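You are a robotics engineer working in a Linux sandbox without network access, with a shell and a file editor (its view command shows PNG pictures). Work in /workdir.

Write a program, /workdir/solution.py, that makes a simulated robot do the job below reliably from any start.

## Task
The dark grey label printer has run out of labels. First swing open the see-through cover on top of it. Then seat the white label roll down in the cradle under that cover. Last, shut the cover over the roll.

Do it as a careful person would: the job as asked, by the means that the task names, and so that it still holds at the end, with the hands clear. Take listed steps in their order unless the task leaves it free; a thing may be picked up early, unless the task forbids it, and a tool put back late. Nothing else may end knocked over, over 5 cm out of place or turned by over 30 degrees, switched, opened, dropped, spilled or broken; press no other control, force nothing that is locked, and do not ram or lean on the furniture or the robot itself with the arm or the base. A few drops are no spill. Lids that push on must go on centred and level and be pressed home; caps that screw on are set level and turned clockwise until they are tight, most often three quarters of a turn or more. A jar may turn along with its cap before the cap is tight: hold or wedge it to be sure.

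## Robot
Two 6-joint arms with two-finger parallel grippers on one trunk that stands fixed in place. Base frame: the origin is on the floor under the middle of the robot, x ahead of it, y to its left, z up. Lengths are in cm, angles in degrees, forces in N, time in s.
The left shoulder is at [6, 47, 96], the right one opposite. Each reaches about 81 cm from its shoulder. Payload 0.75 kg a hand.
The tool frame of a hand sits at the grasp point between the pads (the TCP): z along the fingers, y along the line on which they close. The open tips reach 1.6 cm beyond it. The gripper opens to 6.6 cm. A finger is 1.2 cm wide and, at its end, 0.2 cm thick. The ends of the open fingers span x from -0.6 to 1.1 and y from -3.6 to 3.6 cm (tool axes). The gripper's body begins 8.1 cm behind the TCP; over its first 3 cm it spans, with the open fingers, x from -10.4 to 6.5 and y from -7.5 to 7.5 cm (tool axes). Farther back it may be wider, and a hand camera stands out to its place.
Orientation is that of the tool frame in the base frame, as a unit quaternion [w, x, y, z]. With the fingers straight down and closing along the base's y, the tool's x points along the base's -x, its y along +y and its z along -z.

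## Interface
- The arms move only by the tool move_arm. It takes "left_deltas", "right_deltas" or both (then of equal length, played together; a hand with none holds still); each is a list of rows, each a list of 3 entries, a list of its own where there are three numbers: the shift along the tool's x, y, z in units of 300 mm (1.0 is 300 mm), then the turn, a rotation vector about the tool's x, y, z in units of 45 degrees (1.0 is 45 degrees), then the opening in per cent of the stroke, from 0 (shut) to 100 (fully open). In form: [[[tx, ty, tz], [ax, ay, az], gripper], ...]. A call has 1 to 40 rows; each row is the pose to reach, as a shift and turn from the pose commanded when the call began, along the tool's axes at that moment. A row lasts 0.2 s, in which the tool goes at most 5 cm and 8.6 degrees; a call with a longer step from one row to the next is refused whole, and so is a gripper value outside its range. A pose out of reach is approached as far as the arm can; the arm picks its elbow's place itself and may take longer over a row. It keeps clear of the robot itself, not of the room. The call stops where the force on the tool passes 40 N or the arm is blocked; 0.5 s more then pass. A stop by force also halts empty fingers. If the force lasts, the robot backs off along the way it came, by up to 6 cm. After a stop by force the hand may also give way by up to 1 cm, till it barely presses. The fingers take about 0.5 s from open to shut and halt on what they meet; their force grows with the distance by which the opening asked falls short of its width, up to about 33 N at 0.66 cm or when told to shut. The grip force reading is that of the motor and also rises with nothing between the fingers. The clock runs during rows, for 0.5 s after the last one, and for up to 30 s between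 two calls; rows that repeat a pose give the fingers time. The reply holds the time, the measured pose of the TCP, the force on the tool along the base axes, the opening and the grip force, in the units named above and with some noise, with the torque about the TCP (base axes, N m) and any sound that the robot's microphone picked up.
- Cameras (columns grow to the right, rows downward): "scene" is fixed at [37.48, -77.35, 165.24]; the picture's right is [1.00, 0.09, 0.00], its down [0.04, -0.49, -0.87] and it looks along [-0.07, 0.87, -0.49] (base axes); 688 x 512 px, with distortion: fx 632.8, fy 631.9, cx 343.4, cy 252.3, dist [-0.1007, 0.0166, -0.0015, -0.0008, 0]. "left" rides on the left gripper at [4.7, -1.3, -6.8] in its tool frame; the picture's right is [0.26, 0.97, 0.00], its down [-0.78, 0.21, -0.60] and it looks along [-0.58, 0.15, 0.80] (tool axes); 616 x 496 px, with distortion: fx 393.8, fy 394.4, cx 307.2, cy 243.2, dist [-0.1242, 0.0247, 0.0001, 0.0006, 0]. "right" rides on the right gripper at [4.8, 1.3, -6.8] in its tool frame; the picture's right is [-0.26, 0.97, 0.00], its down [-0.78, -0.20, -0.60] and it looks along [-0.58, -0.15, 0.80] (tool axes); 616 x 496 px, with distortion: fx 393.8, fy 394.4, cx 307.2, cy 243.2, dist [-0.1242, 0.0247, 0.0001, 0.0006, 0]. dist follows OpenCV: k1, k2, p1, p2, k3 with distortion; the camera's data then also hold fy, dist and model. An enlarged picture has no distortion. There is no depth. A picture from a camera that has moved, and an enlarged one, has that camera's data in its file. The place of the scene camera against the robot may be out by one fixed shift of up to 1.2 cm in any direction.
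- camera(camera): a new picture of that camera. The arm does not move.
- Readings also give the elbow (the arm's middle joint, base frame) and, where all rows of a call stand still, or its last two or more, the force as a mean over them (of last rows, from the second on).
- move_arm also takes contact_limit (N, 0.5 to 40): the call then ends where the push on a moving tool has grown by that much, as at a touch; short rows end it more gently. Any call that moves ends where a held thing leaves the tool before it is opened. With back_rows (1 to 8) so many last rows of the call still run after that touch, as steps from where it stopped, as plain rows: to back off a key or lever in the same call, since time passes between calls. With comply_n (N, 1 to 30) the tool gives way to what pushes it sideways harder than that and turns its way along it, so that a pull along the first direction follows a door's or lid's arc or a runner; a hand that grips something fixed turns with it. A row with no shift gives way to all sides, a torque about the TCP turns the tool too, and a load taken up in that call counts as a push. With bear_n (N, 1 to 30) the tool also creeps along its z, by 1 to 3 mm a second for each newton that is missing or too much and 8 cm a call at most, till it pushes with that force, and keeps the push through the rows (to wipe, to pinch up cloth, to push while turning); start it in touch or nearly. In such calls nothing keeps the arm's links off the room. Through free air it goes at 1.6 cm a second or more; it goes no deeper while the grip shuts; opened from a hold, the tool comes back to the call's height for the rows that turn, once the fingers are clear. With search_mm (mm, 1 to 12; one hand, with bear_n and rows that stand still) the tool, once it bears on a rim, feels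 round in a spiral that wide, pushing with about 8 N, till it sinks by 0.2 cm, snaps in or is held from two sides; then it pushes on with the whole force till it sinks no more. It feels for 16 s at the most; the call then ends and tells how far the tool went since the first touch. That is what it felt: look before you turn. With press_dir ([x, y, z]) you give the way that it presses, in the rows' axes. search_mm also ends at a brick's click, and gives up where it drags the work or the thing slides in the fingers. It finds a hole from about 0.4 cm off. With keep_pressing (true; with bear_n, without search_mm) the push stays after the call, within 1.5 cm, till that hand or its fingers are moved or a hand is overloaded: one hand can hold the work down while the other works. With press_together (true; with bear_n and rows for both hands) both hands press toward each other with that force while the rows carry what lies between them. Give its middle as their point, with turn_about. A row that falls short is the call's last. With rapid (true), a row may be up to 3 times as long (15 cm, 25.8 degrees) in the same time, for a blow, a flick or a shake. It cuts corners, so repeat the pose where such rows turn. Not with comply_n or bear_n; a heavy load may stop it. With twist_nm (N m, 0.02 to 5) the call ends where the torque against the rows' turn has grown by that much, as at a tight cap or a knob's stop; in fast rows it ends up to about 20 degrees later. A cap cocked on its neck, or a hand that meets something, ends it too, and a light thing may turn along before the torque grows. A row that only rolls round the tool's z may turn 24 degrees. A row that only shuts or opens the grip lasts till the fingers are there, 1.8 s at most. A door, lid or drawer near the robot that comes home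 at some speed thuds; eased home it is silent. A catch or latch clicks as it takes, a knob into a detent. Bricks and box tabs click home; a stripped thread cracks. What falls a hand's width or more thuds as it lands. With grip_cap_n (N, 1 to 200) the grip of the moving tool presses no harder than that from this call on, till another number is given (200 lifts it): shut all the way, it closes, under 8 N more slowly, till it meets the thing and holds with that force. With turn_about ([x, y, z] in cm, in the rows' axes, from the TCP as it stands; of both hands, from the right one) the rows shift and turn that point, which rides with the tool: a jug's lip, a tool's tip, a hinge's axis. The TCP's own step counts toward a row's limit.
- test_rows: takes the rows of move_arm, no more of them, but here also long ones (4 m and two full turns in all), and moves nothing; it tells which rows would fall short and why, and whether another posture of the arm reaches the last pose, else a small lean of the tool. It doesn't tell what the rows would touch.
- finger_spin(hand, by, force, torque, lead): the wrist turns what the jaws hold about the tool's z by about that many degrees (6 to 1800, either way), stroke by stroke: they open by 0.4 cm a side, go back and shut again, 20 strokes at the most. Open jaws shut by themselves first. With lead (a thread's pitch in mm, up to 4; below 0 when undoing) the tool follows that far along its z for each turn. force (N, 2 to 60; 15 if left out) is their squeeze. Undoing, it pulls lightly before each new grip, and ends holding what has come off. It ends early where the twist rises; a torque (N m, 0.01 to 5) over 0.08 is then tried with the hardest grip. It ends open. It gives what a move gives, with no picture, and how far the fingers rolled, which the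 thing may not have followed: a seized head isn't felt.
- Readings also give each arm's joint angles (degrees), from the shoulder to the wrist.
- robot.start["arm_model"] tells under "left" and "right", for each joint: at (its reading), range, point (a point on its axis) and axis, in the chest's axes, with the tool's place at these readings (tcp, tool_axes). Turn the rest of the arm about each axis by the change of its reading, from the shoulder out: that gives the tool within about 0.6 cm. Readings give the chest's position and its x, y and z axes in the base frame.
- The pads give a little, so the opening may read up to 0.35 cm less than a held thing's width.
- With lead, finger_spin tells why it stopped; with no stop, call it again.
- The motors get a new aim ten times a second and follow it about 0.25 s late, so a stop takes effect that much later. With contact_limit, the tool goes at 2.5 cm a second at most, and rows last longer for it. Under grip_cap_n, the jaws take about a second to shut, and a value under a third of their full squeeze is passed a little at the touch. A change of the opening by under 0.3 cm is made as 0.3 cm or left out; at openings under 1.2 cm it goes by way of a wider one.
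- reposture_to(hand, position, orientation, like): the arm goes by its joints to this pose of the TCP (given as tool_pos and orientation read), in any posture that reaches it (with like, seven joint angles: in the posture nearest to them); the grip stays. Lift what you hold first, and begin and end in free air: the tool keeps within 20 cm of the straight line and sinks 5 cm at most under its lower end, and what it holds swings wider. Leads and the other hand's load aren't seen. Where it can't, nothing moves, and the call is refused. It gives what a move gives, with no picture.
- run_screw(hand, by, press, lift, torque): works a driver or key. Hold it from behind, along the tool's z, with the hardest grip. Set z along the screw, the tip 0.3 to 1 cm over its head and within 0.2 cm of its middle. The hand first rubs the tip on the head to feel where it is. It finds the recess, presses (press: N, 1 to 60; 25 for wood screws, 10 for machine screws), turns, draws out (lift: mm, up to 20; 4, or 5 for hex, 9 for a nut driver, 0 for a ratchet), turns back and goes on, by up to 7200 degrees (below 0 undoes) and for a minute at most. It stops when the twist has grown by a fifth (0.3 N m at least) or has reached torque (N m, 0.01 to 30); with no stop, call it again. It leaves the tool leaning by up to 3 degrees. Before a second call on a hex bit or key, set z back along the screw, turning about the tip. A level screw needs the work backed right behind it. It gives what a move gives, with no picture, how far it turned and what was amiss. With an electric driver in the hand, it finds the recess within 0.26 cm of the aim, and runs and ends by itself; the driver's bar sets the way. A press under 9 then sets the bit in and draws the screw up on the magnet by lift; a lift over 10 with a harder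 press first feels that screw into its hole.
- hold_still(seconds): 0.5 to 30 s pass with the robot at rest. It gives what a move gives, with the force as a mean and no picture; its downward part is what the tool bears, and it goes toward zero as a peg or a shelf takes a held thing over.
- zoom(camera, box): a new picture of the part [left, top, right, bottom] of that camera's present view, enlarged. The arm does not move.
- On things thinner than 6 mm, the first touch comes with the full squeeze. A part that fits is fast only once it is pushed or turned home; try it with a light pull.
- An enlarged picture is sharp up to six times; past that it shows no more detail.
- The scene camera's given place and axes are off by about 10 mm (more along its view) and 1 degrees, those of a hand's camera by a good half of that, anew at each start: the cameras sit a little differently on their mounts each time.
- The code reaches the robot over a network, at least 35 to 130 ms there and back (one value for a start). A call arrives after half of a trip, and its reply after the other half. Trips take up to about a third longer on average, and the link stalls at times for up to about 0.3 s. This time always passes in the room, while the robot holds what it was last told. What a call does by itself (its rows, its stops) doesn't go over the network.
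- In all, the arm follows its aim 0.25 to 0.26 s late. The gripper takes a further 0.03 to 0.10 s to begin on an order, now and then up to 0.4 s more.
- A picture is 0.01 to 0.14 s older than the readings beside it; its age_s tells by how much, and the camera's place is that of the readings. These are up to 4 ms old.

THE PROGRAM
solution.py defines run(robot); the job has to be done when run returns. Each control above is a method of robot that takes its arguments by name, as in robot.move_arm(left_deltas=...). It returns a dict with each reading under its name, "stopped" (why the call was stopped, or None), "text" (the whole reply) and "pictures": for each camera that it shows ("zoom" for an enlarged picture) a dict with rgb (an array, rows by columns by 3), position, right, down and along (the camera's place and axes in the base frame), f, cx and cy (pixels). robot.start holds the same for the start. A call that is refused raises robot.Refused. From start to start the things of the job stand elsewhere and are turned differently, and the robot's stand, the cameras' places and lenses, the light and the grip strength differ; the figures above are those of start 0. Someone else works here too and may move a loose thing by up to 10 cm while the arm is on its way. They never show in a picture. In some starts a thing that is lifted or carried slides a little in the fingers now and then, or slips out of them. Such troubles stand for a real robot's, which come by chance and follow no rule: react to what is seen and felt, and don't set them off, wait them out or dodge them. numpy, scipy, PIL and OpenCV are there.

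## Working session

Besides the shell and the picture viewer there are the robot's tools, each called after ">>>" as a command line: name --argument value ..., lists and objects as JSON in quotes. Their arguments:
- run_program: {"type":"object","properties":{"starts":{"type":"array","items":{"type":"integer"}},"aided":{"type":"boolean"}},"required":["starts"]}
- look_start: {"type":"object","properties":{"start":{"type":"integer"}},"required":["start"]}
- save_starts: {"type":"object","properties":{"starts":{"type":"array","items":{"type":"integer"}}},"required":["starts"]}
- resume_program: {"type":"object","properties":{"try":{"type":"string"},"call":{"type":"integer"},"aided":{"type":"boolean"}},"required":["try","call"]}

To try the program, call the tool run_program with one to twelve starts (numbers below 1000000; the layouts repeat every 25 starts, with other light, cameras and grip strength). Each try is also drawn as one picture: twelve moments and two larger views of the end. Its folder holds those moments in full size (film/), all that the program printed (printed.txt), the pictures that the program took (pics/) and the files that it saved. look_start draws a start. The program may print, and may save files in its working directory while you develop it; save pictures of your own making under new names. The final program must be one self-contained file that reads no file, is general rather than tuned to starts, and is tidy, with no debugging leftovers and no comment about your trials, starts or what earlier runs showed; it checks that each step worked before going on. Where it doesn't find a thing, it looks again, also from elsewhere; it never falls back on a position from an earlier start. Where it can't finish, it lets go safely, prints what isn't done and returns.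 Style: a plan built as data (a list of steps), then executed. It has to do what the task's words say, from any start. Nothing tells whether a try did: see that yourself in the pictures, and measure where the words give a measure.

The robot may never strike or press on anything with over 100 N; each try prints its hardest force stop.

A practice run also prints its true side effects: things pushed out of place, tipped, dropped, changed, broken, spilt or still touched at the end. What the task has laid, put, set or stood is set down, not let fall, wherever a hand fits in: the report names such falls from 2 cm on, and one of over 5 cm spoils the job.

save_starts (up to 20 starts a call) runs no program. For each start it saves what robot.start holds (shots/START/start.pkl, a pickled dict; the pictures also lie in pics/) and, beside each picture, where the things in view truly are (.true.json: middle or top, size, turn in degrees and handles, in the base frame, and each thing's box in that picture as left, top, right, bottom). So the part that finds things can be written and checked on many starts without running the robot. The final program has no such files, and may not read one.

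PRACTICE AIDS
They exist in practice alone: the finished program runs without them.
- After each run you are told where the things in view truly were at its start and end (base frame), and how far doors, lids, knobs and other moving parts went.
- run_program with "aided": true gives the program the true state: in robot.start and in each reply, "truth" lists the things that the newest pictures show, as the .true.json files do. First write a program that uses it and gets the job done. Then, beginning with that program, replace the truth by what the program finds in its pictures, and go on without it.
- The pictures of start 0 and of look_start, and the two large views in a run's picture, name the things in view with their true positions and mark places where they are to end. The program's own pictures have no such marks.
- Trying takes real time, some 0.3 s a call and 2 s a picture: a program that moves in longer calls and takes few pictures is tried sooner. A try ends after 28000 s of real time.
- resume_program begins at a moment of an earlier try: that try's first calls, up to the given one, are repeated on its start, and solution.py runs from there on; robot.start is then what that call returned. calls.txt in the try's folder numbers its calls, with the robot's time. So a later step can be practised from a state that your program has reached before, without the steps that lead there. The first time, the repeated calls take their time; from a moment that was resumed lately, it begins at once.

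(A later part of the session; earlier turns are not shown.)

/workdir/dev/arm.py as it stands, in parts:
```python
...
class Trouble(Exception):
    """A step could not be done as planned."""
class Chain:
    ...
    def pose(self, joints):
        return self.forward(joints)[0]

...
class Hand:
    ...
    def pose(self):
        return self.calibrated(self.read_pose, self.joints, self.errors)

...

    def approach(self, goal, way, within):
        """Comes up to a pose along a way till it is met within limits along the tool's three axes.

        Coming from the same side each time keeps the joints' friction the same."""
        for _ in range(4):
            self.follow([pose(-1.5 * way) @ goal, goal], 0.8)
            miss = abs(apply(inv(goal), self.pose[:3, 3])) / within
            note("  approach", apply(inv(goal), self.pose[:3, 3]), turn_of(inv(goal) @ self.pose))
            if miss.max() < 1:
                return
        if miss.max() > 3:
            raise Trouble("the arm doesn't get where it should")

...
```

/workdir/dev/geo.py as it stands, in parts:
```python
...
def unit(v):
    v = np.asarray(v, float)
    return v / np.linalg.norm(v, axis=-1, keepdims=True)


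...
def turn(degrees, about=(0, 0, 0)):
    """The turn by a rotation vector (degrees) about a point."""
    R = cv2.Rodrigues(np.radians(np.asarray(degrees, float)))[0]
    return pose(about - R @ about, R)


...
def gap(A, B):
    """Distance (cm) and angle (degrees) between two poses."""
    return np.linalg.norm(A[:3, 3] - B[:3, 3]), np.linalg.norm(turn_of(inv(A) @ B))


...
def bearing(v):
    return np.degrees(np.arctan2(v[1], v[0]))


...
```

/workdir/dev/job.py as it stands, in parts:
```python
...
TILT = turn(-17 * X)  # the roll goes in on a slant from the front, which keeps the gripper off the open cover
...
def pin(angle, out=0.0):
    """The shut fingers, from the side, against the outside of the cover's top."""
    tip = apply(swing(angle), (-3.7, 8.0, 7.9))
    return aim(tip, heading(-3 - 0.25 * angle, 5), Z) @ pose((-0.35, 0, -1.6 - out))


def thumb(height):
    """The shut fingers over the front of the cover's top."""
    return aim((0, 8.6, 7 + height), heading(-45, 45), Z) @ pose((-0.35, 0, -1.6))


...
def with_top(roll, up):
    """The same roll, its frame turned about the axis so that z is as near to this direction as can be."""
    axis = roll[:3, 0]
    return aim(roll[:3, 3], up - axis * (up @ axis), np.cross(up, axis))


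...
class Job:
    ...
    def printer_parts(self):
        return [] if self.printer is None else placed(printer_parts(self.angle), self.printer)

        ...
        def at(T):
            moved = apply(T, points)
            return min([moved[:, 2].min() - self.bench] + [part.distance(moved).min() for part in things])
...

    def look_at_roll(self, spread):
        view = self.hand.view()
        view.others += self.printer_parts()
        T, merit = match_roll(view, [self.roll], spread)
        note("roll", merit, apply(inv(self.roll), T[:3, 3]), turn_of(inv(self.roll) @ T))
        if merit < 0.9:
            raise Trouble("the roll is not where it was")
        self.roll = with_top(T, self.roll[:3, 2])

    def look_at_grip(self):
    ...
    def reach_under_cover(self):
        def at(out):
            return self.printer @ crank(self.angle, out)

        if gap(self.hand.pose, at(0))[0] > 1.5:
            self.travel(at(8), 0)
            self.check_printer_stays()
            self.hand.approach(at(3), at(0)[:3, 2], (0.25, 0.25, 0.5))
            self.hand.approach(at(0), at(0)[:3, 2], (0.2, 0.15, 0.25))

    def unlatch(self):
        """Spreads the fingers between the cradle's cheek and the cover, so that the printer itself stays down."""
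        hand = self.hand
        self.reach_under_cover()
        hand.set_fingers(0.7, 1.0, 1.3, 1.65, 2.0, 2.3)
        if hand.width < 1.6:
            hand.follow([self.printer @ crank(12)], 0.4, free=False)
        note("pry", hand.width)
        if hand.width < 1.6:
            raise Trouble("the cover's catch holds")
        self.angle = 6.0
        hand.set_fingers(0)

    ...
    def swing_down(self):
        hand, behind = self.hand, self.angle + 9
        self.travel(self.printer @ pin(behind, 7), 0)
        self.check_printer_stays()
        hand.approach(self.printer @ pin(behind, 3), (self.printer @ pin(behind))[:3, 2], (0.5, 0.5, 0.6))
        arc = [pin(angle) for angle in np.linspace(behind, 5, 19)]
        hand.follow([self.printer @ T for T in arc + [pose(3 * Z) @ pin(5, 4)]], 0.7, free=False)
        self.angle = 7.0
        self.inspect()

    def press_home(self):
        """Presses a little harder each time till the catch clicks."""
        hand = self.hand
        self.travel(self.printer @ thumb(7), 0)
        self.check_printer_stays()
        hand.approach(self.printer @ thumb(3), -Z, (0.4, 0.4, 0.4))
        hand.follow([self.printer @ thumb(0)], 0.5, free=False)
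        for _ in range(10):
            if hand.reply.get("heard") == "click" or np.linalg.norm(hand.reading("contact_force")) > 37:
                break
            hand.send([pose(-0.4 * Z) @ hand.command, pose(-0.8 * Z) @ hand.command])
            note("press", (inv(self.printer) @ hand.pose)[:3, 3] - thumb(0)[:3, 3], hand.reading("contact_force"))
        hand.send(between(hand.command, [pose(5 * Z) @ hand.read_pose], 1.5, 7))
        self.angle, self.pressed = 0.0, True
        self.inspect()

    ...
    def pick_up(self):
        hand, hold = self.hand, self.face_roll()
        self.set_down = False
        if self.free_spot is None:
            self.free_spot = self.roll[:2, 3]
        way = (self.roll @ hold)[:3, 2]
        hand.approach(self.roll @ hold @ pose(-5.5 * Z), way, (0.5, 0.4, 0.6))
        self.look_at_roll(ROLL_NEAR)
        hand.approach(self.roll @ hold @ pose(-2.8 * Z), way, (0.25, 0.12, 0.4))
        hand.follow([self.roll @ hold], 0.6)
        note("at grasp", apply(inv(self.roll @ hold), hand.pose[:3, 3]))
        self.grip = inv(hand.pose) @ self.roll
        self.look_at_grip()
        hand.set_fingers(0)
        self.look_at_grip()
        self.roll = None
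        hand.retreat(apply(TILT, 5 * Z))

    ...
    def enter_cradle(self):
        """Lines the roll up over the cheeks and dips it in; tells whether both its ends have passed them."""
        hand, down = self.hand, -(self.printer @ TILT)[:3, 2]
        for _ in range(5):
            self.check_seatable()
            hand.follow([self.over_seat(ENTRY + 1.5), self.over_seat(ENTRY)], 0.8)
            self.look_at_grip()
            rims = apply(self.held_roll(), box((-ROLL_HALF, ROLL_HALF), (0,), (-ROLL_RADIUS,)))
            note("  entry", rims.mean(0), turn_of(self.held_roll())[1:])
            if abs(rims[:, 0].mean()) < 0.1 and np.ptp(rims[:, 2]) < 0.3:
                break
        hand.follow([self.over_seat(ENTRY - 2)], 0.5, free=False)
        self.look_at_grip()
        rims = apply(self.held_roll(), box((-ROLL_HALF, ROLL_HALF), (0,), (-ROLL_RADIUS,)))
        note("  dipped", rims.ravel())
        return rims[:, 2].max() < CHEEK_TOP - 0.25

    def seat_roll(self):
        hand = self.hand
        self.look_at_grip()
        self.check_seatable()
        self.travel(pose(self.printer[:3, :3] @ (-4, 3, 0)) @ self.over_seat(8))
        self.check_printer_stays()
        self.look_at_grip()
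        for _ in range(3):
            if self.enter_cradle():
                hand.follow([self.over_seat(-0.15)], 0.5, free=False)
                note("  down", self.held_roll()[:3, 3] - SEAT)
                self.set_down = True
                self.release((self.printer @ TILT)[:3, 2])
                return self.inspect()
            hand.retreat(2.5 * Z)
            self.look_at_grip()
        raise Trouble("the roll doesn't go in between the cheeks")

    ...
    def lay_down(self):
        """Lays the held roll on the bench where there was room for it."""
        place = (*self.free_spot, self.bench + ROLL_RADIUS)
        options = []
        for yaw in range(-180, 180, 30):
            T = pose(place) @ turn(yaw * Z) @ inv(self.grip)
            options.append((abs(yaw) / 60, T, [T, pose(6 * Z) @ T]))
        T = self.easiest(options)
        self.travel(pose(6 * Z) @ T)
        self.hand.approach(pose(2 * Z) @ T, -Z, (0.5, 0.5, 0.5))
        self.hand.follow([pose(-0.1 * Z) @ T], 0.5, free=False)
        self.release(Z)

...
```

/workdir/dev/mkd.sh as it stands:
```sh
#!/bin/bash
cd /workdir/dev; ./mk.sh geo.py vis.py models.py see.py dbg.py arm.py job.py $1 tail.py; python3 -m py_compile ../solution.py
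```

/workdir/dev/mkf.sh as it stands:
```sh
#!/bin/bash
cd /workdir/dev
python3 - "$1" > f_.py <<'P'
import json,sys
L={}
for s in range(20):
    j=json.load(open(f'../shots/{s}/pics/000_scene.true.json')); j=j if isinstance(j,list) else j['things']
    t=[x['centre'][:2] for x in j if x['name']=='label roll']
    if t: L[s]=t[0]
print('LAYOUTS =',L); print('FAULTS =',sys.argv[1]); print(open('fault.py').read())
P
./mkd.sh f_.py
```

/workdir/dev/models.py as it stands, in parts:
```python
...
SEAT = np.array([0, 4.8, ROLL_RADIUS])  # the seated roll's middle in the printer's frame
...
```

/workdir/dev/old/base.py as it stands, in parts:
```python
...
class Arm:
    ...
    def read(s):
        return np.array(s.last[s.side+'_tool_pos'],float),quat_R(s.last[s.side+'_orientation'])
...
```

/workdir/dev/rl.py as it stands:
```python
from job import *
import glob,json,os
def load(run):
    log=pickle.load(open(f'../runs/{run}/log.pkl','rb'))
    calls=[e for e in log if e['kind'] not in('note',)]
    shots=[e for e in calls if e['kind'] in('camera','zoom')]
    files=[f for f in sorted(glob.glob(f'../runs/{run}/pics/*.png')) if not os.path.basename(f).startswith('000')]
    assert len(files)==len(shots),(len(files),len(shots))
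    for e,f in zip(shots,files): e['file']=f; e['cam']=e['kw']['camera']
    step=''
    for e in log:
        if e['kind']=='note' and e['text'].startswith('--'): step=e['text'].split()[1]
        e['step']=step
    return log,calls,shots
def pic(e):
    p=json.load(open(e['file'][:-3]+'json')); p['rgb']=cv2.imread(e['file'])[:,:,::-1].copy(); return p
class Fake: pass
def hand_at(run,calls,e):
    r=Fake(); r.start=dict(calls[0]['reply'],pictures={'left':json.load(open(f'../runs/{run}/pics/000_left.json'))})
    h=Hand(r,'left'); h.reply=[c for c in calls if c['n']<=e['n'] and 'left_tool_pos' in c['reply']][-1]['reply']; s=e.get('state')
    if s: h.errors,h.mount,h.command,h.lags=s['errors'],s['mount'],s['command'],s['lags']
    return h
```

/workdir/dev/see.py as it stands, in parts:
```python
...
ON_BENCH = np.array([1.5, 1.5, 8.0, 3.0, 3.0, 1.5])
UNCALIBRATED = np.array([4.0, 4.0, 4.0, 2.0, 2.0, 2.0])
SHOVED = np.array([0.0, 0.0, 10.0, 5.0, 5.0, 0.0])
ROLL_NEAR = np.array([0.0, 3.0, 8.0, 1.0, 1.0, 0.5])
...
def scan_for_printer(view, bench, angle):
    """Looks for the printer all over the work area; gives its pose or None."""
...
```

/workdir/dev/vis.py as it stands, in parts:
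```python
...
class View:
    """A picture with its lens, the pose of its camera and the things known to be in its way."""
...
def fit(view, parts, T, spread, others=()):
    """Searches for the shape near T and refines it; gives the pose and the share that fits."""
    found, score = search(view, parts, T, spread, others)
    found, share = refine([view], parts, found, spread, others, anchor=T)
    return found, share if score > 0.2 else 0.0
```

>>> run_program --starts '[1,3,5,9,14,16]' --aided true

```text
start 1: the program ran to its end; ended at 227 s after 111 calls; force stops 0; side effects: none; picture: runs/024_start1/film.png
truly, at the start (base frame, cm): label printer roll cover middle [48.0, 6.1, 104.2], turned to -0.0 degrees (shut 0.0, open 90.0); label roll middle [35.7, 30.7, 93.1], turned -27.0 degrees; label printer roll cradle top [48.0, 4.8, 98.5], turned -180.0 degrees; label printer print button middle [43.5, 13.5, 98.8], slid to -0.0 (shut 0.0, open 0.4); label printer product dial middle [52.2, 13.0, 99.6], turned to 0.0 degrees (shut 0.0, open 120.0); label printer middle [48.0, 11.7, 96.2], turned -180.0 degrees; label printer cord middle [53.3, -2.1, 92.0]
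truly, at the end (base frame, cm): label printer roll cover middle [48.0, 6.1, 104.2], turned to -0.0 degrees (shut 0.0, open 90.0); label roll middle [48.1, 4.6, 101.6], turned 0.0 degrees; label printer print button middle [43.5, 13.5, 98.9], slid to -0.0 (shut 0.0, open 0.4); label printer middle [48.0, 11.7, 96.2], turned -180.0 degrees; label printer product dial middle [52.2, 13.0, 99.6], turned to 0.0 degrees (shut 0.0, open 120.0); label printer cord middle [53.4, -2.1, 92.0]; wax marker middle [61.2, -12.3, 91.3], turned -158.0 degrees; label printer plug middle [69.9, -3.0, 92.1], turned -90.0 degrees
truly, parts that move: label printer roll cover turns from 0 (shut) to 90 (open) degrees: -0 at the start, -0 to 87.2 on the way, -0 at the end; label printer print button slides from 0 (shut) to 4 (open) mm: -0 at the start, -0 to -0 on the way, -0 at the end; label printer product dial turns from 0 (shut) to 120 (open) degrees: 0 at the start, 0 to 0 on the way, 0 at the end; briquette press ram slides from -2 (shut) to 50 (open) mm: 0 at the start, 0 to 0 on the way, 0 at the end; wipes tub lid turns from 0 (shut) to 120 (open) degrees: -0 at the start, -0 to -0 on the way, -0 at the end
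Could not seat the roll in the cradle: a pose is out of the arm's reach
The roll is seated and the cover is shut over it.

start 3: the program crashed; ended at 88 s after 34 calls; force stops 0; side effects: none; picture: runs/024_start3/film.png
truly, at the start (base frame, cm): label printer roll cover middle [48.0, 6.1, 104.2], turned to -0.0 degrees (shut 0.0, open 90.0); label roll middle [43.9, 44.0, 93.1], turned 59.0 degrees; label printer roll cradle top [48.0, 4.8, 98.5], turned -180.0 degrees; label printer print button middle [43.5, 13.5, 98.8], slid to -0.0 (shut 0.0, open 0.4); label printer product dial middle [52.2, 13.0, 99.6], turned to 0.0 degrees (shut 0.0, open 120.0); label printer middle [48.0, 11.7, 96.2], turned -180.0 degrees; label printer cord middle [53.3, -2.1, 92.0]
truly, at the end (base frame, cm): label printer roll cover middle [48.0, -5.0, 105.3], turned to 87.8 degrees (shut 0.0, open 90.0); label roll middle [43.9, 44.0, 93.1], turned 59.0 degrees; label printer print button middle [43.5, 13.5, 98.9], slid to -0.0 (shut 0.0, open 0.4); label printer middle [48.0, 11.8, 96.2], turned 180.0 degrees; label printer product dial middle [52.2, 13.0, 99.6], turned to 0.0 degrees (shut 0.0, open 120.0); label printer cord middle [53.3, -2.1, 92.0]; wax marker middle [61.2, -12.3, 91.3], turned -158.0 degrees; label printer plug middle [69.9, -3.0, 92.1], turned -90.0 degrees
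truly, parts that move: label printer roll cover turns from 0 (shut) to 90 (open) degrees: -0 at the start, -0 to 87.8 on the way, 87.8 at the end; label printer print button slides from 0 (shut) to 4 (open) mm: -0 at the start, -0 to -0 on the way, -0 at the end; label printer product dial turns from 0 (shut) to 120 (open) degrees: 0 at the start, 0 to 0 on the way, 0 at the end; briquette press ram slides from -2 (shut) to 50 (open) mm: 0 at the start, 0 to 0 on the way, 0 at the end; wipes tub lid turns from 0 (shut) to 120 (open) degrees: -0 at the start, -0 to -0 on the way, -0 at the end
Traceback (most recent call last):
  File "solution.py", line 1330, in run
    plain_run(r)
    ~~~~~~~~~^^^
  File "solution.py", line 1271, in run
    left = execute(PLAN, job)
  File "solution.py", line 1262, in execute
    left[0].act(job)
    ~~~~~~~~~~~^^^^^
  File "solution.py", line 1321, in act
    step.act(job)
    ~~~~~~~~^^^^^
  File "solution.py", line 1008, in find_roll
    for view in self.wide_views():
                ~~~~~~~~~~~~~~~^^
  File "solution.py", line 933, in wide_views
    self.travel(pose(self.bench * Z) @ self.hand.looking(*look), STROKE)
    ~~~~~~~~~~~^^^^^^^^^^^^^^^^^^^^^^^^^^^^^^^^^^^^^^^^^^^^^^^^^^^^^^^^^
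  File "solution.py", line 898, in travel
    self.hand.travel(goal, self.room(points, things))
    ~~~~~~~~~~~~~~~~^^^^^^^^^^^^^^^^^^^^^^^^^^^^^^^^^
  File "solution.py", line 746, in travel
    return self.drive(path[1:])
           ~~~~~~~~~~^^^^^^^^^^
  File "solution.py", line 731, in drive
    self.send(commands)
    ~~~~~~~~~^^^^^^^^^^
  File "solution.py", line 711, in send
    self.reply = self.robot.move_arm(**{f"{self.side}_deltas": deltas})
                 ~~~~~~~~~~~~~~~~~~~^^^^^^^^^^^^^^^^^^^^^^^^^^^^^^^^^^^
  File "solution.py", line 565, in call
    r=getattr(self.robot,name)(**kw); self.n+=1
  File "solution.py", line 1306, in move_arm
    T = getattr(self.job, f[0]); setattr(self.job, f[0], pose((f[3], f[4], 0)) @ turn(f[5] * Z, T[:3, 3]) @ T)
                                                                                                ~^^^^^^^
TypeError: 'NoneType' object is not subscriptable

start 5: the program ran to its end; ended at 197 s after 89 calls; force stops 0; side effects: none; picture: runs/024_start5/film.png
truly, at the start (base frame, cm): label printer roll cover middle [48.0, 6.1, 104.2], turned to -0.0 degrees (shut 0.0, open 90.0); label roll middle [46.5, 41.9, 93.1], turned -169.0 degrees; label printer print button middle [43.5, 13.5, 98.8], slid to -0.0 (shut 0.0, open 0.4); label printer product dial middle [52.2, 13.0, 99.6], turned to 0.0 degrees (shut 0.0, open 120.0); label printer middle [48.0, 11.7, 96.2], turned -180.0 degrees; label printer cord middle [53.3, -2.1, 92.0]
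truly, at the end (base frame, cm): label printer roll cover middle [48.0, 6.1, 104.2], turned to -0.0 degrees (shut 0.0, open 90.0); label roll middle [48.1, 4.7, 101.6], turned 180.0 degrees; label printer print button middle [43.5, 13.5, 98.9], slid to -0.0 (shut 0.0, open 0.4); label printer product dial middle [52.2, 13.0, 99.6], turned to 0.0 degrees (shut 0.0, open 120.0); label printer middle [48.0, 11.7, 96.2], turned -180.0 degrees; label printer cord middle [53.3, -2.1, 92.0]; wax marker middle [61.2, -12.3, 91.3], turned -158.0 degrees; label printer plug middle [69.9, -3.0, 92.1], turned -90.0 degrees
truly, parts that move: label printer roll cover turns from 0 (shut) to 90 (open) degrees: -0 at the start, -0 to 87.7 on the way, -0 at the end; label printer print button slides from 0 (shut) to 4 (open) mm: -0 at the start, -0 to -0 on the way, -0 at the end; label printer product dial turns from 0 (shut) to 120 (open) degrees: 0 at the start, 0 to 0 on the way, 0 at the end; briquette press ram slides from -2 (shut) to 50 (open) mm: 0 at the start, 0 to 0 on the way, 0 at the end; wipes tub lid turns from 0 (shut) to 120 (open) degrees: -0 at the start, -0 to -0 on the way, -0 at the end
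Could not free the cover from its catch: the printer has been moved
The roll is seated and the cover is shut over it.

start 9: the program ran to its end; ended at 217 s after 109 calls; force stops 0; side effects: none; picture: runs/024_start9/film.png
truly, at the start (base frame, cm): label printer roll cover middle [48.0, 6.1, 104.2], turned to -0.0 degrees (shut 0.0, open 90.0); label roll middle [50.1, 33.5, 93.1], turned -172.0 degrees; label printer print button middle [43.5, 13.5, 98.8], slid to -0.0 (shut 0.0, open 0.4); label printer product dial middle [52.2, 13.0, 99.6], turned to 0.0 degrees (shut 0.0, open 120.0); label printer middle [48.0, 11.7, 96.2], turned -180.0 degrees
truly, at the end (base frame, cm): label printer roll cover middle [48.0, 6.2, 104.2], turned to -0.0 degrees (shut 0.0, open 90.0); label roll middle [48.1, 4.8, 101.6], turned 180.0 degrees; label printer print button middle [43.5, 13.5, 98.9], slid to -0.0 (shut 0.0, open 0.4); label printer product dial middle [52.2, 13.0, 99.6], turned to 0.0 degrees (shut 0.0, open 120.0); label printer middle [48.0, 11.8, 96.2], turned 180.0 degrees; label printer cord middle [53.3, -2.1, 92.0]; wax marker middle [61.2, -12.3, 91.3], turned -158.0 degrees; label printer plug middle [69.9, -3.0, 92.1], turned -90.0 degrees
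truly, parts that move: label printer roll cover turns from 0 (shut) to 90 (open) degrees: -0 at the start, -0 to 87.4 on the way, -0 at the end; label printer print button slides from 0 (shut) to 4 (open) mm: -0 at the start, -0 to -0 on the way, -0 at the end; label printer product dial turns from 0 (shut) to 120 (open) degrees: 0 at the start, 0 to 0 on the way, 0 at the end; briquette press ram slides from -2 (shut) to 50 (open) mm: 0 at the start, 0 to 0 on the way, 0 at the end; wipes tub lid turns from 0 (shut) to 120 (open) degrees: -0 at the start, -0 to -0 on the way, -0 at the end
Could not seat the roll in the cradle: the printer has been moved
The roll is seated and the cover is shut over it.

start 14: the program ran to its end; ended at 231 s after 113 calls; force stops 0; side effects: none; picture: runs/024_start14/film.png
truly, at the start (base frame, cm): label printer roll cover middle [48.0, 6.1, 104.2], turned to -0.0 degrees (shut 0.0, open 90.0); label roll middle [35.9, 42.0, 93.1], turned -34.0 degrees; label printer print button middle [43.5, 13.5, 98.8], slid to -0.0 (shut 0.0, open 0.4); label printer product dial middle [52.2, 13.0, 99.6], turned to 0.0 degrees (shut 0.0, open 120.0); label printer middle [48.0, 11.7, 96.2], turned -180.0 degrees; label printer cord middle [53.3, -2.1, 92.0]
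truly, at the end (base frame, cm): label printer roll cover middle [48.0, 6.2, 104.2], turned to -0.0 degrees (shut 0.0, open 90.0); label roll middle [48.2, 4.8, 101.6], turned 0.0 degrees; label printer print button middle [43.5, 13.5, 98.9], slid to -0.0 (shut 0.0, open 0.4); label printer middle [48.0, 11.8, 96.2], turned 180.0 degrees; label printer product dial middle [52.2, 13.0, 99.6], turned to 0.0 degrees (shut 0.0, open 120.0); label printer cord middle [53.3, -2.1, 92.0]; wax marker middle [61.2, -12.3, 91.3], turned -158.0 degrees; label printer plug middle [69.9, -3.0, 92.1], turned -90.0 degrees
truly, parts that move: label printer roll cover turns from 0 (shut) to 90 (open) degrees: -0 at the start, -0 to 87.9 on the way, -0 at the end; label printer print button slides from 0 (shut) to 4 (open) mm: -0 at the start, -0 to -0 on the way, -0 at the end; label printer product dial turns from 0 (shut) to 120 (open) degrees: 0 at the start, 0 to 0 on the way, 0 at the end; briquette press ram slides from -2 (shut) to 50 (open) mm: 0 at the start, 0 to 0 on the way, 0 at the end; wipes tub lid turns from 0 (shut) to 120 (open) degrees: -0 at the start, -0 to -0 on the way, -0 at the end
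Could not seat the roll in the cradle: force
The roll is seated and the cover is shut over it.

start 16: the program ran to its end; ended at 232 s after 106 calls; force stops 0; side effects: none; picture: runs/024_start16/film.png
truly, at the start (base frame, cm): label printer roll cover middle [43.0, 6.1, 104.2], turned to -0.0 degrees (shut 0.0, open 90.0); label roll middle [40.5, 40.8, 93.1], turned -149.0 degrees; label printer print button middle [38.5, 13.5, 98.8], slid to -0.0 (shut 0.0, open 0.4); label printer product dial middle [47.2, 13.0, 99.6], turned to 0.0 degrees (shut 0.0, open 120.0); label printer middle [43.0, 11.7, 96.2], turned -180.0 degrees; label printer cord middle [48.3, -2.1, 92.0]; folded newspaper middle [69.7, -34.5, 114.9], turned -90.0 degrees; folded newspaper middle [69.8, -35.0, 112.7], turned 88.0 degrees; folded newspaper middle [69.8, -34.9, 110.5], turned -92.0 degrees; rumpled newspaper middle [70.0, -34.5, 116.9], turned -87.0 degrees; rumpled newspaper middle [69.0, -56.5, 104.6], turned -90.0 degrees; folded newspaper middle [70.1, -34.9, 106.2], turned -88.0 degrees; folded newspaper middle [70.4, -34.1, 108.4], turned 90.0 degrees; folded newspaper middle [69.5, -56.6, 101.8], turned -90.0 degrees; folded newspaper middle [70.3, -34.3, 104.0], turned -92.0 degrees; folded newspaper middle [69.6, -57.1, 99.6], turned -88.0 degrees
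truly, at the end (base frame, cm): label printer roll cover middle [43.4, 4.7, 104.2], turned to -0.0 degrees (shut 0.0, open 90.0); label roll middle [43.5, 3.5, 101.6], turned 1.0 degrees; label printer print button middle [38.7, 11.9, 98.9], slid to -0.0 (shut 0.0, open 0.4); label printer middle [43.3, 10.3, 96.2], turned -179.0 degrees; label printer product dial middle [47.4, 11.6, 99.6], turned to 0.0 degrees (shut 0.0, open 120.0); label printer cord middle [48.9, -3.2, 92.4]; wax marker middle [56.2, -12.3, 91.3], turned -158.0 degrees; label printer plug middle [65.3, -3.0, 92.1], turned -85.0 degrees; folded newspaper middle [69.7, -34.5, 114.9], turned -90.0 degrees; folded newspaper middle [69.8, -35.0, 112.7], turned 88.0 degrees; folded newspaper middle [69.8, -34.9, 110.5], turned -92.0 degrees; rumpled newspaper middle [70.0, -34.5, 116.9], turned -87.0 degrees; rumpled newspaper middle [69.0, -56.5, 104.6], turned -90.0 degrees; folded newspaper middle [70.1, -34.9, 106.2], turned -88.0 degrees; folded newspaper middle [70.4, -34.1, 108.4], turned 90.0 degrees; folded newspaper middle [69.5, -56.6, 101.8], turned -90.0 degrees
truly, parts that move: label printer roll cover turns from 0 (shut) to 90 (open) degrees: -0 at the start, -0 to 89.4 on the way, -0 at the end; label printer print button slides from 0 (shut) to 4 (open) mm: -0 at the start, -0 to -0 on the way, -0 at the end; label printer product dial turns from 0 (shut) to 120 (open) degrees: 0 at the start, 0 to 0 on the way, 0 at the end; briquette press ram slides from -2 (shut) to 50 (open) mm: 0 at the start, 0 to 0 on the way, 0 at the end; wipes tub lid turns from 0 (shut) to 120 (open) degrees: -0 at the start, -0 to -0 on the way, -0 at the end
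Could not seat the roll in the cradle: the held thing left the tool
The roll is seated and the cover is shut over it.
```

```bash
cd /workdir/runs && grep -A40 FAULT 024_start16/notes.txt | grep '^--\|^roll\|^find\|rejected' | cut -c1-130; echo; grep '^find' 024_start3/notes.txt | cut -c1-200; grep -A12 FAULT 024_start9/notes.txt | cut -c1-130| grep -v grip;  grep -A5 FAULT 024_start5/notes.txt | cut -c1-130
```

```text
-- back_off call 53 T: cover 89.3 printer ([43.3, 10.3], -179.0) roll ([35.7, 25.7, 93.1], -104.0, 9)
-- inspect call 56 T: cover 89.3 printer ([43.3, 10.3], -179.0) roll ([35.7, 25.7, 93.1], -104.0, 9)
-- find_roll call 59 T: cover 89.3 printer ([43.3, 10.3], -179.0) roll ([35.7, 25.7, 93.1], -104.0, 9)
find [(35.3, 25.8, 94.5, 1.86), (51.7, 40.9, 93.5, 0.57), (59.6, -24.5, 93.3, 0.81), (38.7, 25.5, 101.3, 1.18)]
roll 1.68 [-0.01 -0.37 -0.83] [ 0.04  1.53 -1.48]
-- pick_up call 64 T: cover 89.3 printer ([43.3, 10.3], -179.0) roll ([35.7, 25.7, 93.1], -104.0, 9)
roll 1.72 [ 0.    0.01 -0.04] [-0.    0.05  0.06]
-- seat_roll call 73 T: cover 89.3 printer ([43.3, 10.3], -179.0) roll ([35.6, 26.9, 98.0], -104.0, 8)
-- swing_down call 88 T: cover 89.4 printer ([43.3, 10.3], -179.0) roll ([43.5, 3.5, 101.6], 1.0, 26)
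-- press_home call 96 T: cover 5.9 printer ([43.3, 10.3], -179.0) roll ([43.5, 3.5, 101.6], 1.0, 26)
-- end call 107 T: cover -0.0 printer ([43.3, 10.3], -179.0) roll ([43.5, 3.5, 101.6], 1.0, 26)

find [(43.4, 46.6, 92.9, 0.99), (42.2, 43.2, 94.1, 1.08), (22.7, 64.7, 91.5, 0.75), (43.7, 49.0, 92.4, 0.93), (39.6, 31.6, 101.6, 0.97), (62.8, 73.1, 101.8, 0.13), (62.9, -28.1, 102.0, 0.88), (54.4, 7
FAULT ('printer', 'seat_roll', 1, -4, -6, -10)
stays -0.06 0.64 7.17
TROUBLE the printer has been moved
-- back_off call 49 T: cover 87.4 printer ([48.0, 11.8], 180.0) roll ([43.9, 10.0, 108.9], 180.0, 17)
-- lay_down call 51 T: cover 87.4 printer ([48.0, 11.8], 180.0) roll ([44.0, 11.5, 113.2], 180.0, 16)
  approach [-0.09  0.16 -0.17] [ 0.01 -0.29  0.39]
-- inspect call 57 T: cover 87.4 printer ([48.0, 11.8], 180.0) roll ([50.4, 33.5, 93.1], 178.0, 2)
inspect 0.92 [ 0.07 -0.09 -0.06] [-0.   -0.01  0.54] cover 87.36 0.82
cradle 0.18 [-1.05 -0.37 -1.13] [ 1.    0.06 -0.05]
-- find_roll call 60 T: cover 87.4 printer ([48.0, 11.8], 180.0) roll ([50.4, 33.5, 93.1], 178.0, 2)
find [(50.7, 32.6, 91.0, 1.89), (20.9, 65.3, 90.6, 0.72), (50.7, 32.6, 91.1, 1.86), (34.7, -17.0, 90.5, 0.74), (53.0, 33.9, 98.5, 
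roll 1.76 [-0.03 -0.08 -0.29] [ 0.02 -3.63  0.57]
-- pick_up call 64 T: cover 87.4 printer ([48.0, 11.8], 180.0) roll ([50.4, 33.5, 93.1], 178.0, 2)
FAULT ('printer', 'unlatch', 1, 5, 6, 12)
stays -0.00 0.84 7.78
TROUBLE the printer has been moved
-- back_off call 22 T: cover -0.0 printer ([48.0, 11.7], -180.0) roll ([46.5, 41.9, 93.1], -169.0, 0)
-- inspect call 25 T: cover -0.0 printer ([48.0, 11.7], -180.0) roll ([46.5, 41.9, 93.1], -169.0, 0)
inspect 0.93 [ 0.01 -0.05  0.  ] [-0.15  0.07  0.27] cover -0.00 0.83
```

```bash
cd /workdir/dev && export OMP_NUM_THREADS=1 && cat > b10.py <<'E'
import glob,re,pickle,numpy as np
rows={}
for d in sorted(glob.glob('../runs/0[12]*')):
    try: log=pickle.load(open(d+'/log.pkl','rb'))
    except: continue
    if int(d.split('/')[-1][:3])<15: continue
    s=int(d.split('start')[1]); step='';P=[];U=[]
    for e in log:
        if e['kind']=='note' and e['text'].startswith('--'): step=e['text'].split()[1]
        if e['kind']=='move_arm':
            r=e['reply']
            if step=='press_home': P.append((np.linalg.norm(r['left_contact_force']),r.get('heard'),r['left_contact_force'][2]))
            if step=='unlatch': U.append(np.linalg.norm(r['left_contact_force']))
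    k=[i for i,p in enumerate(P) if p[1]]
    if k: rows.setdefault(s,[]).append((int(P[k[0]-1][0]),int(P[k[0]][0]),k[0]))
    elif P: print('no click',d)
print({s:v for s,v in sorted(rows.items())})
E
python3 b10.py
```

```text
{1: [(27, 30, 8), (27, 29, 10), (28, 31, 10)], 2: [(29, 28, 9)], 3: [(23, 29, 10), (22, 25, 9)], 5: [(23, 24, 6), (21, 21, 6)], 9: [(19, 19, 5), (19, 21, 6)], 10: [(18, 17, 5)], 12: [(30, 31, 8)], 13: [(18, 19, 5)], 14: [(19, 19, 6), (19, 20, 6), (16, 17, 5)], 15: [(22, 24, 7)], 16: [(18, 21, 5), (16, 20, 4)], 17: [(25, 24, 9)], 18: [(22, 23, 6)], 19: [(25, 26, 7)], 25: [(22, 21, 6)], 26: [(30, 29, 8)], 27: [(29, 28, 11)], 28: [(26, 28, 8)], 29: [(18, 19, 5)], 30: [(24, 28, 7)], 31: [(19, 22, 7)], 32: [(27, 28, 7)], 33: [(29, 30, 11)], 34: [(17, 22, 7)], 36: [(21, 19, 7)], 39: [(14, 16, 4)]}
```

```bash
cd /workdir/dev && export OMP_NUM_THREADS=1 && python3 - <<'E'
s=open('job.py').read()
s=s.replace('''    def look_at_roll(self, spread):
        view = self.hand.view()''','''    def look_at_roll(self, spread):
        """Measures the resting roll's pose anew; gives how far it was off."""
        view = self.hand.view()''')
s=s.replace('''        self.roll = with_top(T, self.roll[:3, 2])
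''','''        before, self.roll = self.roll, with_top(T, self.roll[:3, 2])
        return gap(before, self.roll)
''')
s=s.replace('''        way = (self.roll @ hold)[:3, 2]
        hand.approach(self.roll @ hold @ pose(-5.5 * Z), way, (0.5, 0.4, 0.6))
        self.look_at_roll(ROLL_NEAR)
        hand.approach(self.roll @ hold @ pose(-2.8 * Z), way, (0.25, 0.12, 0.4))
''','''        for _ in range(3):
            hand.approach(self.roll @ hold @ pose(-5.5 * Z), (0.5, 0.4, 0.6))
            distance, angle = self.look_at_roll(ROLL_NEAR)
            if distance < 0.5 and angle < 5:
                break
        else:
            raise Trouble("the roll doesn't lie still")
        hand.approach(self.roll @ hold @ pose(-2.8 * Z), (0.25, 0.12, 0.4))
''')
s=s.replace("self.hand.approach(at(3), at(0)[:3, 2], (0.25, 0.25, 0.5))","self.hand.approach(at(3), (0.25, 0.25, 0.5))")
s=s.replace("self.hand.approach(at(0), at(0)[:3, 2], (0.2, 0.15, 0.25))","self.hand.approach(at(0), (0.2, 0.15, 0.25))")
s=s.replace("hand.approach(self.printer @ pin(behind, 3), (self.printer @ pin(behind))[:3, 2], (0.5, 0.5, 0.6))","hand.approach(self.printer @ pin(behind, 3), (0.5, 0.5, 0.6))")
s=s.replace("hand.approach(self.printer @ thumb(3), -Z, (0.4, 0.4, 0.4))","hand.approach(self.printer @ thumb(3), (0.4, 0.4, 0.4), way=-Z)")
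s=s.replace("self.hand.approach(pose(2 * Z) @ T, -Z, (0.5, 0.5, 0.5))","self.hand.approach(pose(2 * Z) @ T, (0.5, 0.5, 0.5), way=-Z)")
s=s.replace("        for _ in range(10):\n            if hand.reply","        for _ in range(14):\n            if hand.reply")
s=s.replace('''        hand, down = self.hand, -(self.printer @ TILT)[:3, 2]
''','''        hand = self.hand
''')
open('job.py','w').write(s)
s=open('arm.py').read()
s=s.replace('''    def approach(self, goal, way, within):
        """Comes up to a pose along a way till it is met within limits along the tool's three axes.

        Coming from the same side each time keeps the joints' friction the same."""
''','''    def approach(self, goal, within, way=None):
        """Comes up to a pose, fingers first or along a way, till it is met within limits along the tool's axes.

        Coming from the same side each time keeps the joints' friction the same."""
        way = goal[:3, 2] if way is None else way
''')
open('arm.py','w').write(s)
E
cat > b11.py <<'E'
from job import *
import glob,json,sys,time
P0={}
for s in range(20):
    for k in (s,s+50,s+75,s+100):
        for c in('scene','left'):
            j=json.load(open(f'../shots/{k}/pics/000_{c}.true.json')); j=j if isinstance(j,list) else j['things']
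            for x in j:
                if x['name']=='label printer roll cover': P0[s]=np.array([x['centre'][0],x['centre'][1]-6.1,98.5])
ds=sorted(int(d.split('/')[-1]) for d in glob.glob('../shots/*'))[int(sys.argv[1])::2]
errs=[]
for s in ds:
    d=pickle.load(open(f'../shots/{s}/start.pkl','rb'))
    T=scan_for_printer(View(d['pictures']['scene']),90,0)
    if T is None: print(s,'none'); continue
    e=T[:3,3]-P0[s%25]; a=bearing(T[:3,0]); errs.append([*e,a])
    if np.linalg.norm(e)>4.5 or abs(a)>4: print(s,e,a)
print(np.abs(errs).max(0),np.std(errs,0))
E
(python3 b11.py 0 > o1.txt 2>&1 & python3 b11.py 1 > o2.txt 2>&1; wait); cat o1.txt o2.txt
```

```text
[3.84 3.27 2.57 1.58] [1.34 1.49 1.   0.56]
[3.46 3.13 3.53 1.41] [1.35 1.43 1.11 0.49]
```

```bash
cd /workdir/dev && export OMP_NUM_THREADS=1 && cat > b12.py <<'E'
from rl import *
import sys
rng=np.random.default_rng(1); res=collections.defaultdict(list)
for d in sorted(glob.glob('../runs/017_*'))[int(sys.argv[1])::2]:
    run=d.split('/')[-1]; log,calls,shots=load(run)
    e=[e for e in shots if e['step']=='survey' and e['cam']=='left'][0]
    v=hand_at(run,calls,e).view(pic(e)); parts=printer_parts(0); P=e['state']['printer']
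    T0,sh=fit(v,parts,P,UNCALIBRATED); res['real'].append(round(float(gap(T0@pose(SEAT),P@pose(SEAT))[0]),1))
    for r in (4,6,8):
        for k in range(4):
            G=pose(r*unit(rng.normal(size=3)))@T0@turn(rng.normal(size=3)*2.5,SEAT)
            for name,sp in (('std',UNCALIBRATED),('wide',UNCALIBRATED*[1,1,1,1.7,1.7,1.7])):
                T,s=fit(v,parts,G,sp); res[name,r].append(s>0.6 and gap(T,T0)[0]<0.5)
                if s>0.6 and gap(T,T0)[0]>=0.5: print('false',run,s,gap(T,T0))
print({k:(v if k=='real' else round(float(np.mean(v)),2)) for k,v in res.items()})
E
(python3 b12.py 0 > o1.txt 2>&1 & python3 b12.py 1 > o2.txt 2>&1; wait); cat o1.txt o2.txt
```

```text
{'real': [1.8, 2.8, 1.9, 2.1, 4.1, 2.6], ('std', 4): 1.0, ('wide', 4): 1.0, ('std', 6): 1.0, ('wide', 6): 1.0, ('std', 8): 0.88, ('wide', 8): 1.0}
{'real': [3.4, 3.4, 3.0, 5.4, 2.7, 3.3], ('std', 4): 1.0, ('wide', 4): 1.0, ('std', 6): 1.0, ('wide', 6): 1.0, ('std', 8): 0.88, ('wide', 8): 1.0}
```

```bash
cd /workdir/dev && sed -i 's/UNCALIBRATED = np.array(\[4.0, 4.0, 4.0, 2.0, 2.0, 2.0\])/UNCALIBRATED = np.array([4.0, 4.0, 4.0, 3.0, 3.0, 3.0])/' see.py && ./mkf.sh "{1:('put','seat_roll',1,(47,40,94),170,90),5:('roll','find_roll',1,-5,-7,40),9:('roll','pick_up',1,1.5,2,12),19:('stop','unlatch',4),14:('drop','seat_roll',2,0.9)}"
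```

```text
(no output)
```

>>> run_program --starts '[1,5,9,19,14]' --aided true

```text
start 1: the program ran to its end; ended at 226 s after 109 calls; force stops 0; side effects: none; picture: runs/025_start1/film.png
truly, at the start (base frame, cm): label printer roll cover middle [48.0, 6.1, 104.2], turned to -0.0 degrees (shut 0.0, open 90.0); label roll middle [35.7, 30.7, 93.1], turned -27.0 degrees; label printer roll cradle top [48.0, 4.8, 98.5], turned -180.0 degrees; label printer print button middle [43.5, 13.5, 98.8], slid to -0.0 (shut 0.0, open 0.4); label printer product dial middle [52.2, 13.0, 99.6], turned to 0.0 degrees (shut 0.0, open 120.0); label printer middle [48.0, 11.7, 96.2], turned -180.0 degrees; label printer cord middle [53.3, -2.1, 92.0]
truly, at the end (base frame, cm): label printer roll cover middle [48.0, 6.1, 104.2], turned to -0.0 degrees (shut 0.0, open 90.0); label roll middle [48.0, 5.0, 101.6], turned 0.0 degrees; label printer roll cradle top [48.0, 4.8, 98.5], turned -180.0 degrees; label printer print button middle [43.5, 13.5, 98.9], slid to -0.0 (shut 0.0, open 0.4); label printer middle [48.0, 11.7, 96.2], turned -180.0 degrees; label printer product dial middle [52.2, 13.0, 99.6], turned to 0.0 degrees (shut 0.0, open 120.0); label printer cord middle [53.3, -2.1, 92.0]; wax marker middle [61.2, -12.3, 91.3], turned -158.0 degrees; label printer plug middle [69.9, -3.0, 92.1], turned -90.0 degrees
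truly, parts that move: label printer roll cover turns from 0 (shut) to 90 (open) degrees: -0 at the start, -0 to 87.9 on the way, -0 at the end; label printer print button slides from 0 (shut) to 4 (open) mm: -0 at the start, -0 to -0 on the way, -0 at the end; label printer product dial turns from 0 (shut) to 120 (open) degrees: 0 at the start, 0 to 0 on the way, 0 at the end; briquette press ram slides from -2 (shut) to 50 (open) mm: 0 at the start, 0 to 0 on the way, 0 at the end; wipes tub lid turns from 0 (shut) to 120 (open) degrees: -0 at the start, -0 to -0 on the way, -0 at the end
Could not seat the roll in the cradle: a pose is out of the arm's reach
The roll is seated and the cover is shut over it.

start 5: the program ran to its end; ended at 182 s after 84 calls; force stops 0; side effects: none; picture: runs/025_start5/film.png
truly, at the start (base frame, cm): label printer roll cover middle [48.0, 6.1, 104.2], turned to -0.0 degrees (shut 0.0, open 90.0); label roll middle [46.5, 41.9, 93.1], turned -169.0 degrees; label printer print button middle [43.5, 13.5, 98.8], slid to -0.0 (shut 0.0, open 0.4); label printer product dial middle [52.2, 13.0, 99.6], turned to 0.0 degrees (shut 0.0, open 120.0); label printer middle [48.0, 11.7, 96.2], turned -180.0 degrees; label printer cord middle [53.3, -2.1, 92.0]
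truly, at the end (base frame, cm): label printer roll cover middle [48.0, 6.1, 104.2], turned to -0.0 degrees (shut 0.0, open 90.0); label roll middle [48.0, 4.8, 101.6], turned 180.0 degrees; label printer print button middle [43.5, 13.5, 98.9], slid to -0.0 (shut 0.0, open 0.4); label printer middle [48.0, 11.7, 96.2], turned -180.0 degrees; label printer product dial middle [52.2, 13.0, 99.6], turned to 0.0 degrees (shut 0.0, open 120.0); label printer cord middle [53.3, -2.1, 92.0]; wax marker middle [61.2, -12.3, 91.3], turned -158.0 degrees; label printer plug middle [69.9, -3.0, 92.1], turned -90.0 degrees
truly, parts that move: label printer roll cover turns from 0 (shut) to 90 (open) degrees: -0 at the start, -0 to 86.7 on the way, -0 at the end; label printer print button slides from 0 (shut) to 4 (open) mm: -0 at the start, -0 to -0 on the way, -0 at the end; label printer product dial turns from 0 (shut) to 120 (open) degrees: 0 at the start, 0 to 0 on the way, 0 at the end; briquette press ram slides from -2 (shut) to 50 (open) mm: 0 at the start, 0 to 0 on the way, 0 at the end; wipes tub lid turns from 0 (shut) to 120 (open) degrees: -0 at the start, -0 to -0 on the way, -0 at the end
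The roll is seated and the cover is shut over it.

start 9: the program ran to its end; ended at 199 s after 91 calls; force stops 0; side effects: none; picture: runs/025_start9/film.png
truly, at the start (base frame, cm): label printer roll cover middle [48.0, 6.1, 104.2], turned to -0.0 degrees (shut 0.0, open 90.0); label roll middle [50.1, 33.5, 93.1], turned -172.0 degrees; label printer print button middle [43.5, 13.5, 98.8], slid to -0.0 (shut 0.0, open 0.4); label printer product dial middle [52.2, 13.0, 99.6], turned to 0.0 degrees (shut 0.0, open 120.0); label printer middle [48.0, 11.7, 96.2], turned -180.0 degrees
truly, at the end (base frame, cm): label printer roll cover middle [48.0, 6.2, 104.2], turned to -0.0 degrees (shut 0.0, open 90.0); label roll middle [47.9, 4.7, 101.6], turned 179.0 degrees; label printer print button middle [43.5, 13.6, 98.9], slid to -0.0 (shut 0.0, open 0.4); label printer product dial middle [52.2, 13.0, 99.6], turned to 0.0 degrees (shut 0.0, open 120.0); label printer middle [48.0, 11.8, 96.2], turned 180.0 degrees; label printer cord middle [53.2, -2.0, 91.9]; wax marker middle [61.2, -12.3, 91.3], turned -158.0 degrees; label printer plug middle [69.8, -3.0, 92.1], turned -90.0 degrees
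truly, parts that move: label printer roll cover turns from 0 (shut) to 90 (open) degrees: -0 at the start, -0 to 89.4 on the way, -0 at the end; label printer print button slides from 0 (shut) to 4 (open) mm: -0 at the start, -0 to -0 on the way, -0 at the end; label printer product dial turns from 0 (shut) to 120 (open) degrees: 0 at the start, 0 to 0 on the way, 0 at the end; briquette press ram slides from -2 (shut) to 50 (open) mm: 0 at the start, 0 to 0 on the way, 0 at the end; wipes tub lid turns from 0 (shut) to 120 (open) degrees: -0 at the start, -0 to -0 on the way, -0 at the end
The roll is seated and the cover is shut over it.

start 19: the program ran to its end; ended at 212 s after 96 calls; force stops 0; side effects: none; picture: runs/025_start19/film.png
truly, at the start (base frame, cm): label printer roll cover middle [48.0, 6.1, 104.2], turned to -0.0 degrees (shut 0.0, open 90.0); label roll middle [49.6, 33.4, 93.1], turned 153.0 degrees; label printer roll cradle top [48.0, 4.8, 98.5], turned -180.0 degrees; label printer print button middle [43.5, 13.5, 98.8], slid to -0.0 (shut 0.0, open 0.4); label printer product dial middle [52.2, 13.0, 99.6], turned to 0.0 degrees (shut 0.0, open 120.0); label printer middle [48.0, 11.7, 96.2], turned -180.0 degrees
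truly, at the end (base frame, cm): label printer roll cover middle [48.0, 6.1, 104.2], turned to -0.0 degrees (shut 0.0, open 90.0); label roll middle [48.0, 4.9, 101.6], turned 179.0 degrees; label printer roll cradle top [48.0, 4.8, 98.5], turned -180.0 degrees; label printer print button middle [43.5, 13.5, 98.9], slid to -0.0 (shut 0.0, open 0.4); label printer middle [48.0, 11.8, 96.2], turned -180.0 degrees; label printer product dial middle [52.2, 13.0, 99.6], turned to 0.0 degrees (shut 0.0, open 120.0); label printer cord middle [53.3, -2.1, 92.0]; wax marker middle [61.2, -12.3, 91.3], turned -158.0 degrees; label printer plug middle [69.9, -3.0, 92.1], turned -90.0 degrees
truly, parts that move: label printer roll cover turns from 0 (shut) to 90 (open) degrees: -0 at the start, -0 to 87.9 on the way, -0 at the end; label printer print button slides from 0 (shut) to 4 (open) mm: -0 at the start, -0 to -0 on the way, -0 at the end; label printer product dial turns from 0 (shut) to 120 (open) degrees: 0 at the start, 0 to 0 on the way, 0 at the end; briquette press ram slides from -2 (shut) to 50 (open) mm: 0 at the start, 0 to 0 on the way, 0 at the end; wipes tub lid turns from 0 (shut) to 120 (open) degrees: -0 at the start, -0 to -0 on the way, -0 at the end
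Could not free the cover from its catch: force
The roll is seated and the cover is shut over it.

start 14: the program ran to its end; ended at 320 s after 142 calls; force stops 0; side effects: label roll on the floor; label roll was dropped, not set down; picture: runs/025_start14/film.png
truly, at the start (base frame, cm): label printer roll cover middle [48.0, 6.1, 104.2], turned to -0.0 degrees (shut 0.0, open 90.0); label roll middle [35.9, 42.0, 93.1], turned -34.0 degrees; label printer print button middle [43.5, 13.5, 98.8], slid to -0.0 (shut 0.0, open 0.4); label printer product dial middle [52.2, 13.0, 99.6], turned to 0.0 degrees (shut 0.0, open 120.0); label printer middle [48.0, 11.7, 96.2], turned -180.0 degrees; label printer cord middle [53.3, -2.1, 92.0]
truly, at the end (base frame, cm): label printer roll cover middle [48.0, -5.1, 105.3], turned to 88.8 degrees (shut 0.0, open 90.0); label roll middle [41.1, -50.1, 3.1], turned -16.0 degrees; label printer roll cradle top [48.0, 4.8, 98.5], turned -180.0 degrees; label printer print button middle [43.5, 13.5, 98.9], slid to -0.0 (shut 0.0, open 0.4); label printer middle [48.0, 11.7, 96.2], turned -180.0 degrees; label printer product dial middle [52.2, 13.0, 99.6], turned to 0.0 degrees (shut 0.0, open 120.0); label printer cord middle [53.3, -2.1, 91.7]; wax marker middle [61.2, -12.3, 91.3], turned -158.0 degrees; label printer plug middle [70.0, -3.0, 92.1], turned -90.0 degrees
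truly, parts that move: label printer roll cover turns from 0 (shut) to 90 (open) degrees: -0 at the start, -0 to 88.8 on the way, 88.8 at the end; label printer print button slides from 0 (shut) to 4 (open) mm: -0 at the start, -0 to -0 on the way, -0 at the end; label printer product dial turns from 0 (shut) to 120 (open) degrees: 0 at the start, 0 to 0 on the way, 0 at the end; briquette press ram slides from -2 (shut) to 50 (open) mm: 0 at the start, 0 to 0 on the way, 0 at the end; wipes tub lid turns from 0 (shut) to 120 (open) degrees: -0 at the start, -0 to -0 on the way, -0 at the end
Could not seat the roll in the cradle: the held thing left the tool
Could not find the roll: the roll is nowhere to be seen within reach
Could not find the roll: the roll is nowhere to be seen within reach
Could not find the roll: the roll is nowhere to be seen within reach
Could not find the roll: the roll is nowhere to be seen within reach
Could not find the roll: the roll is nowhere to be seen within reach
Not done: find the roll; pick up the roll; seat the roll in the cradle; swing the cover down; press the cover shut.
```

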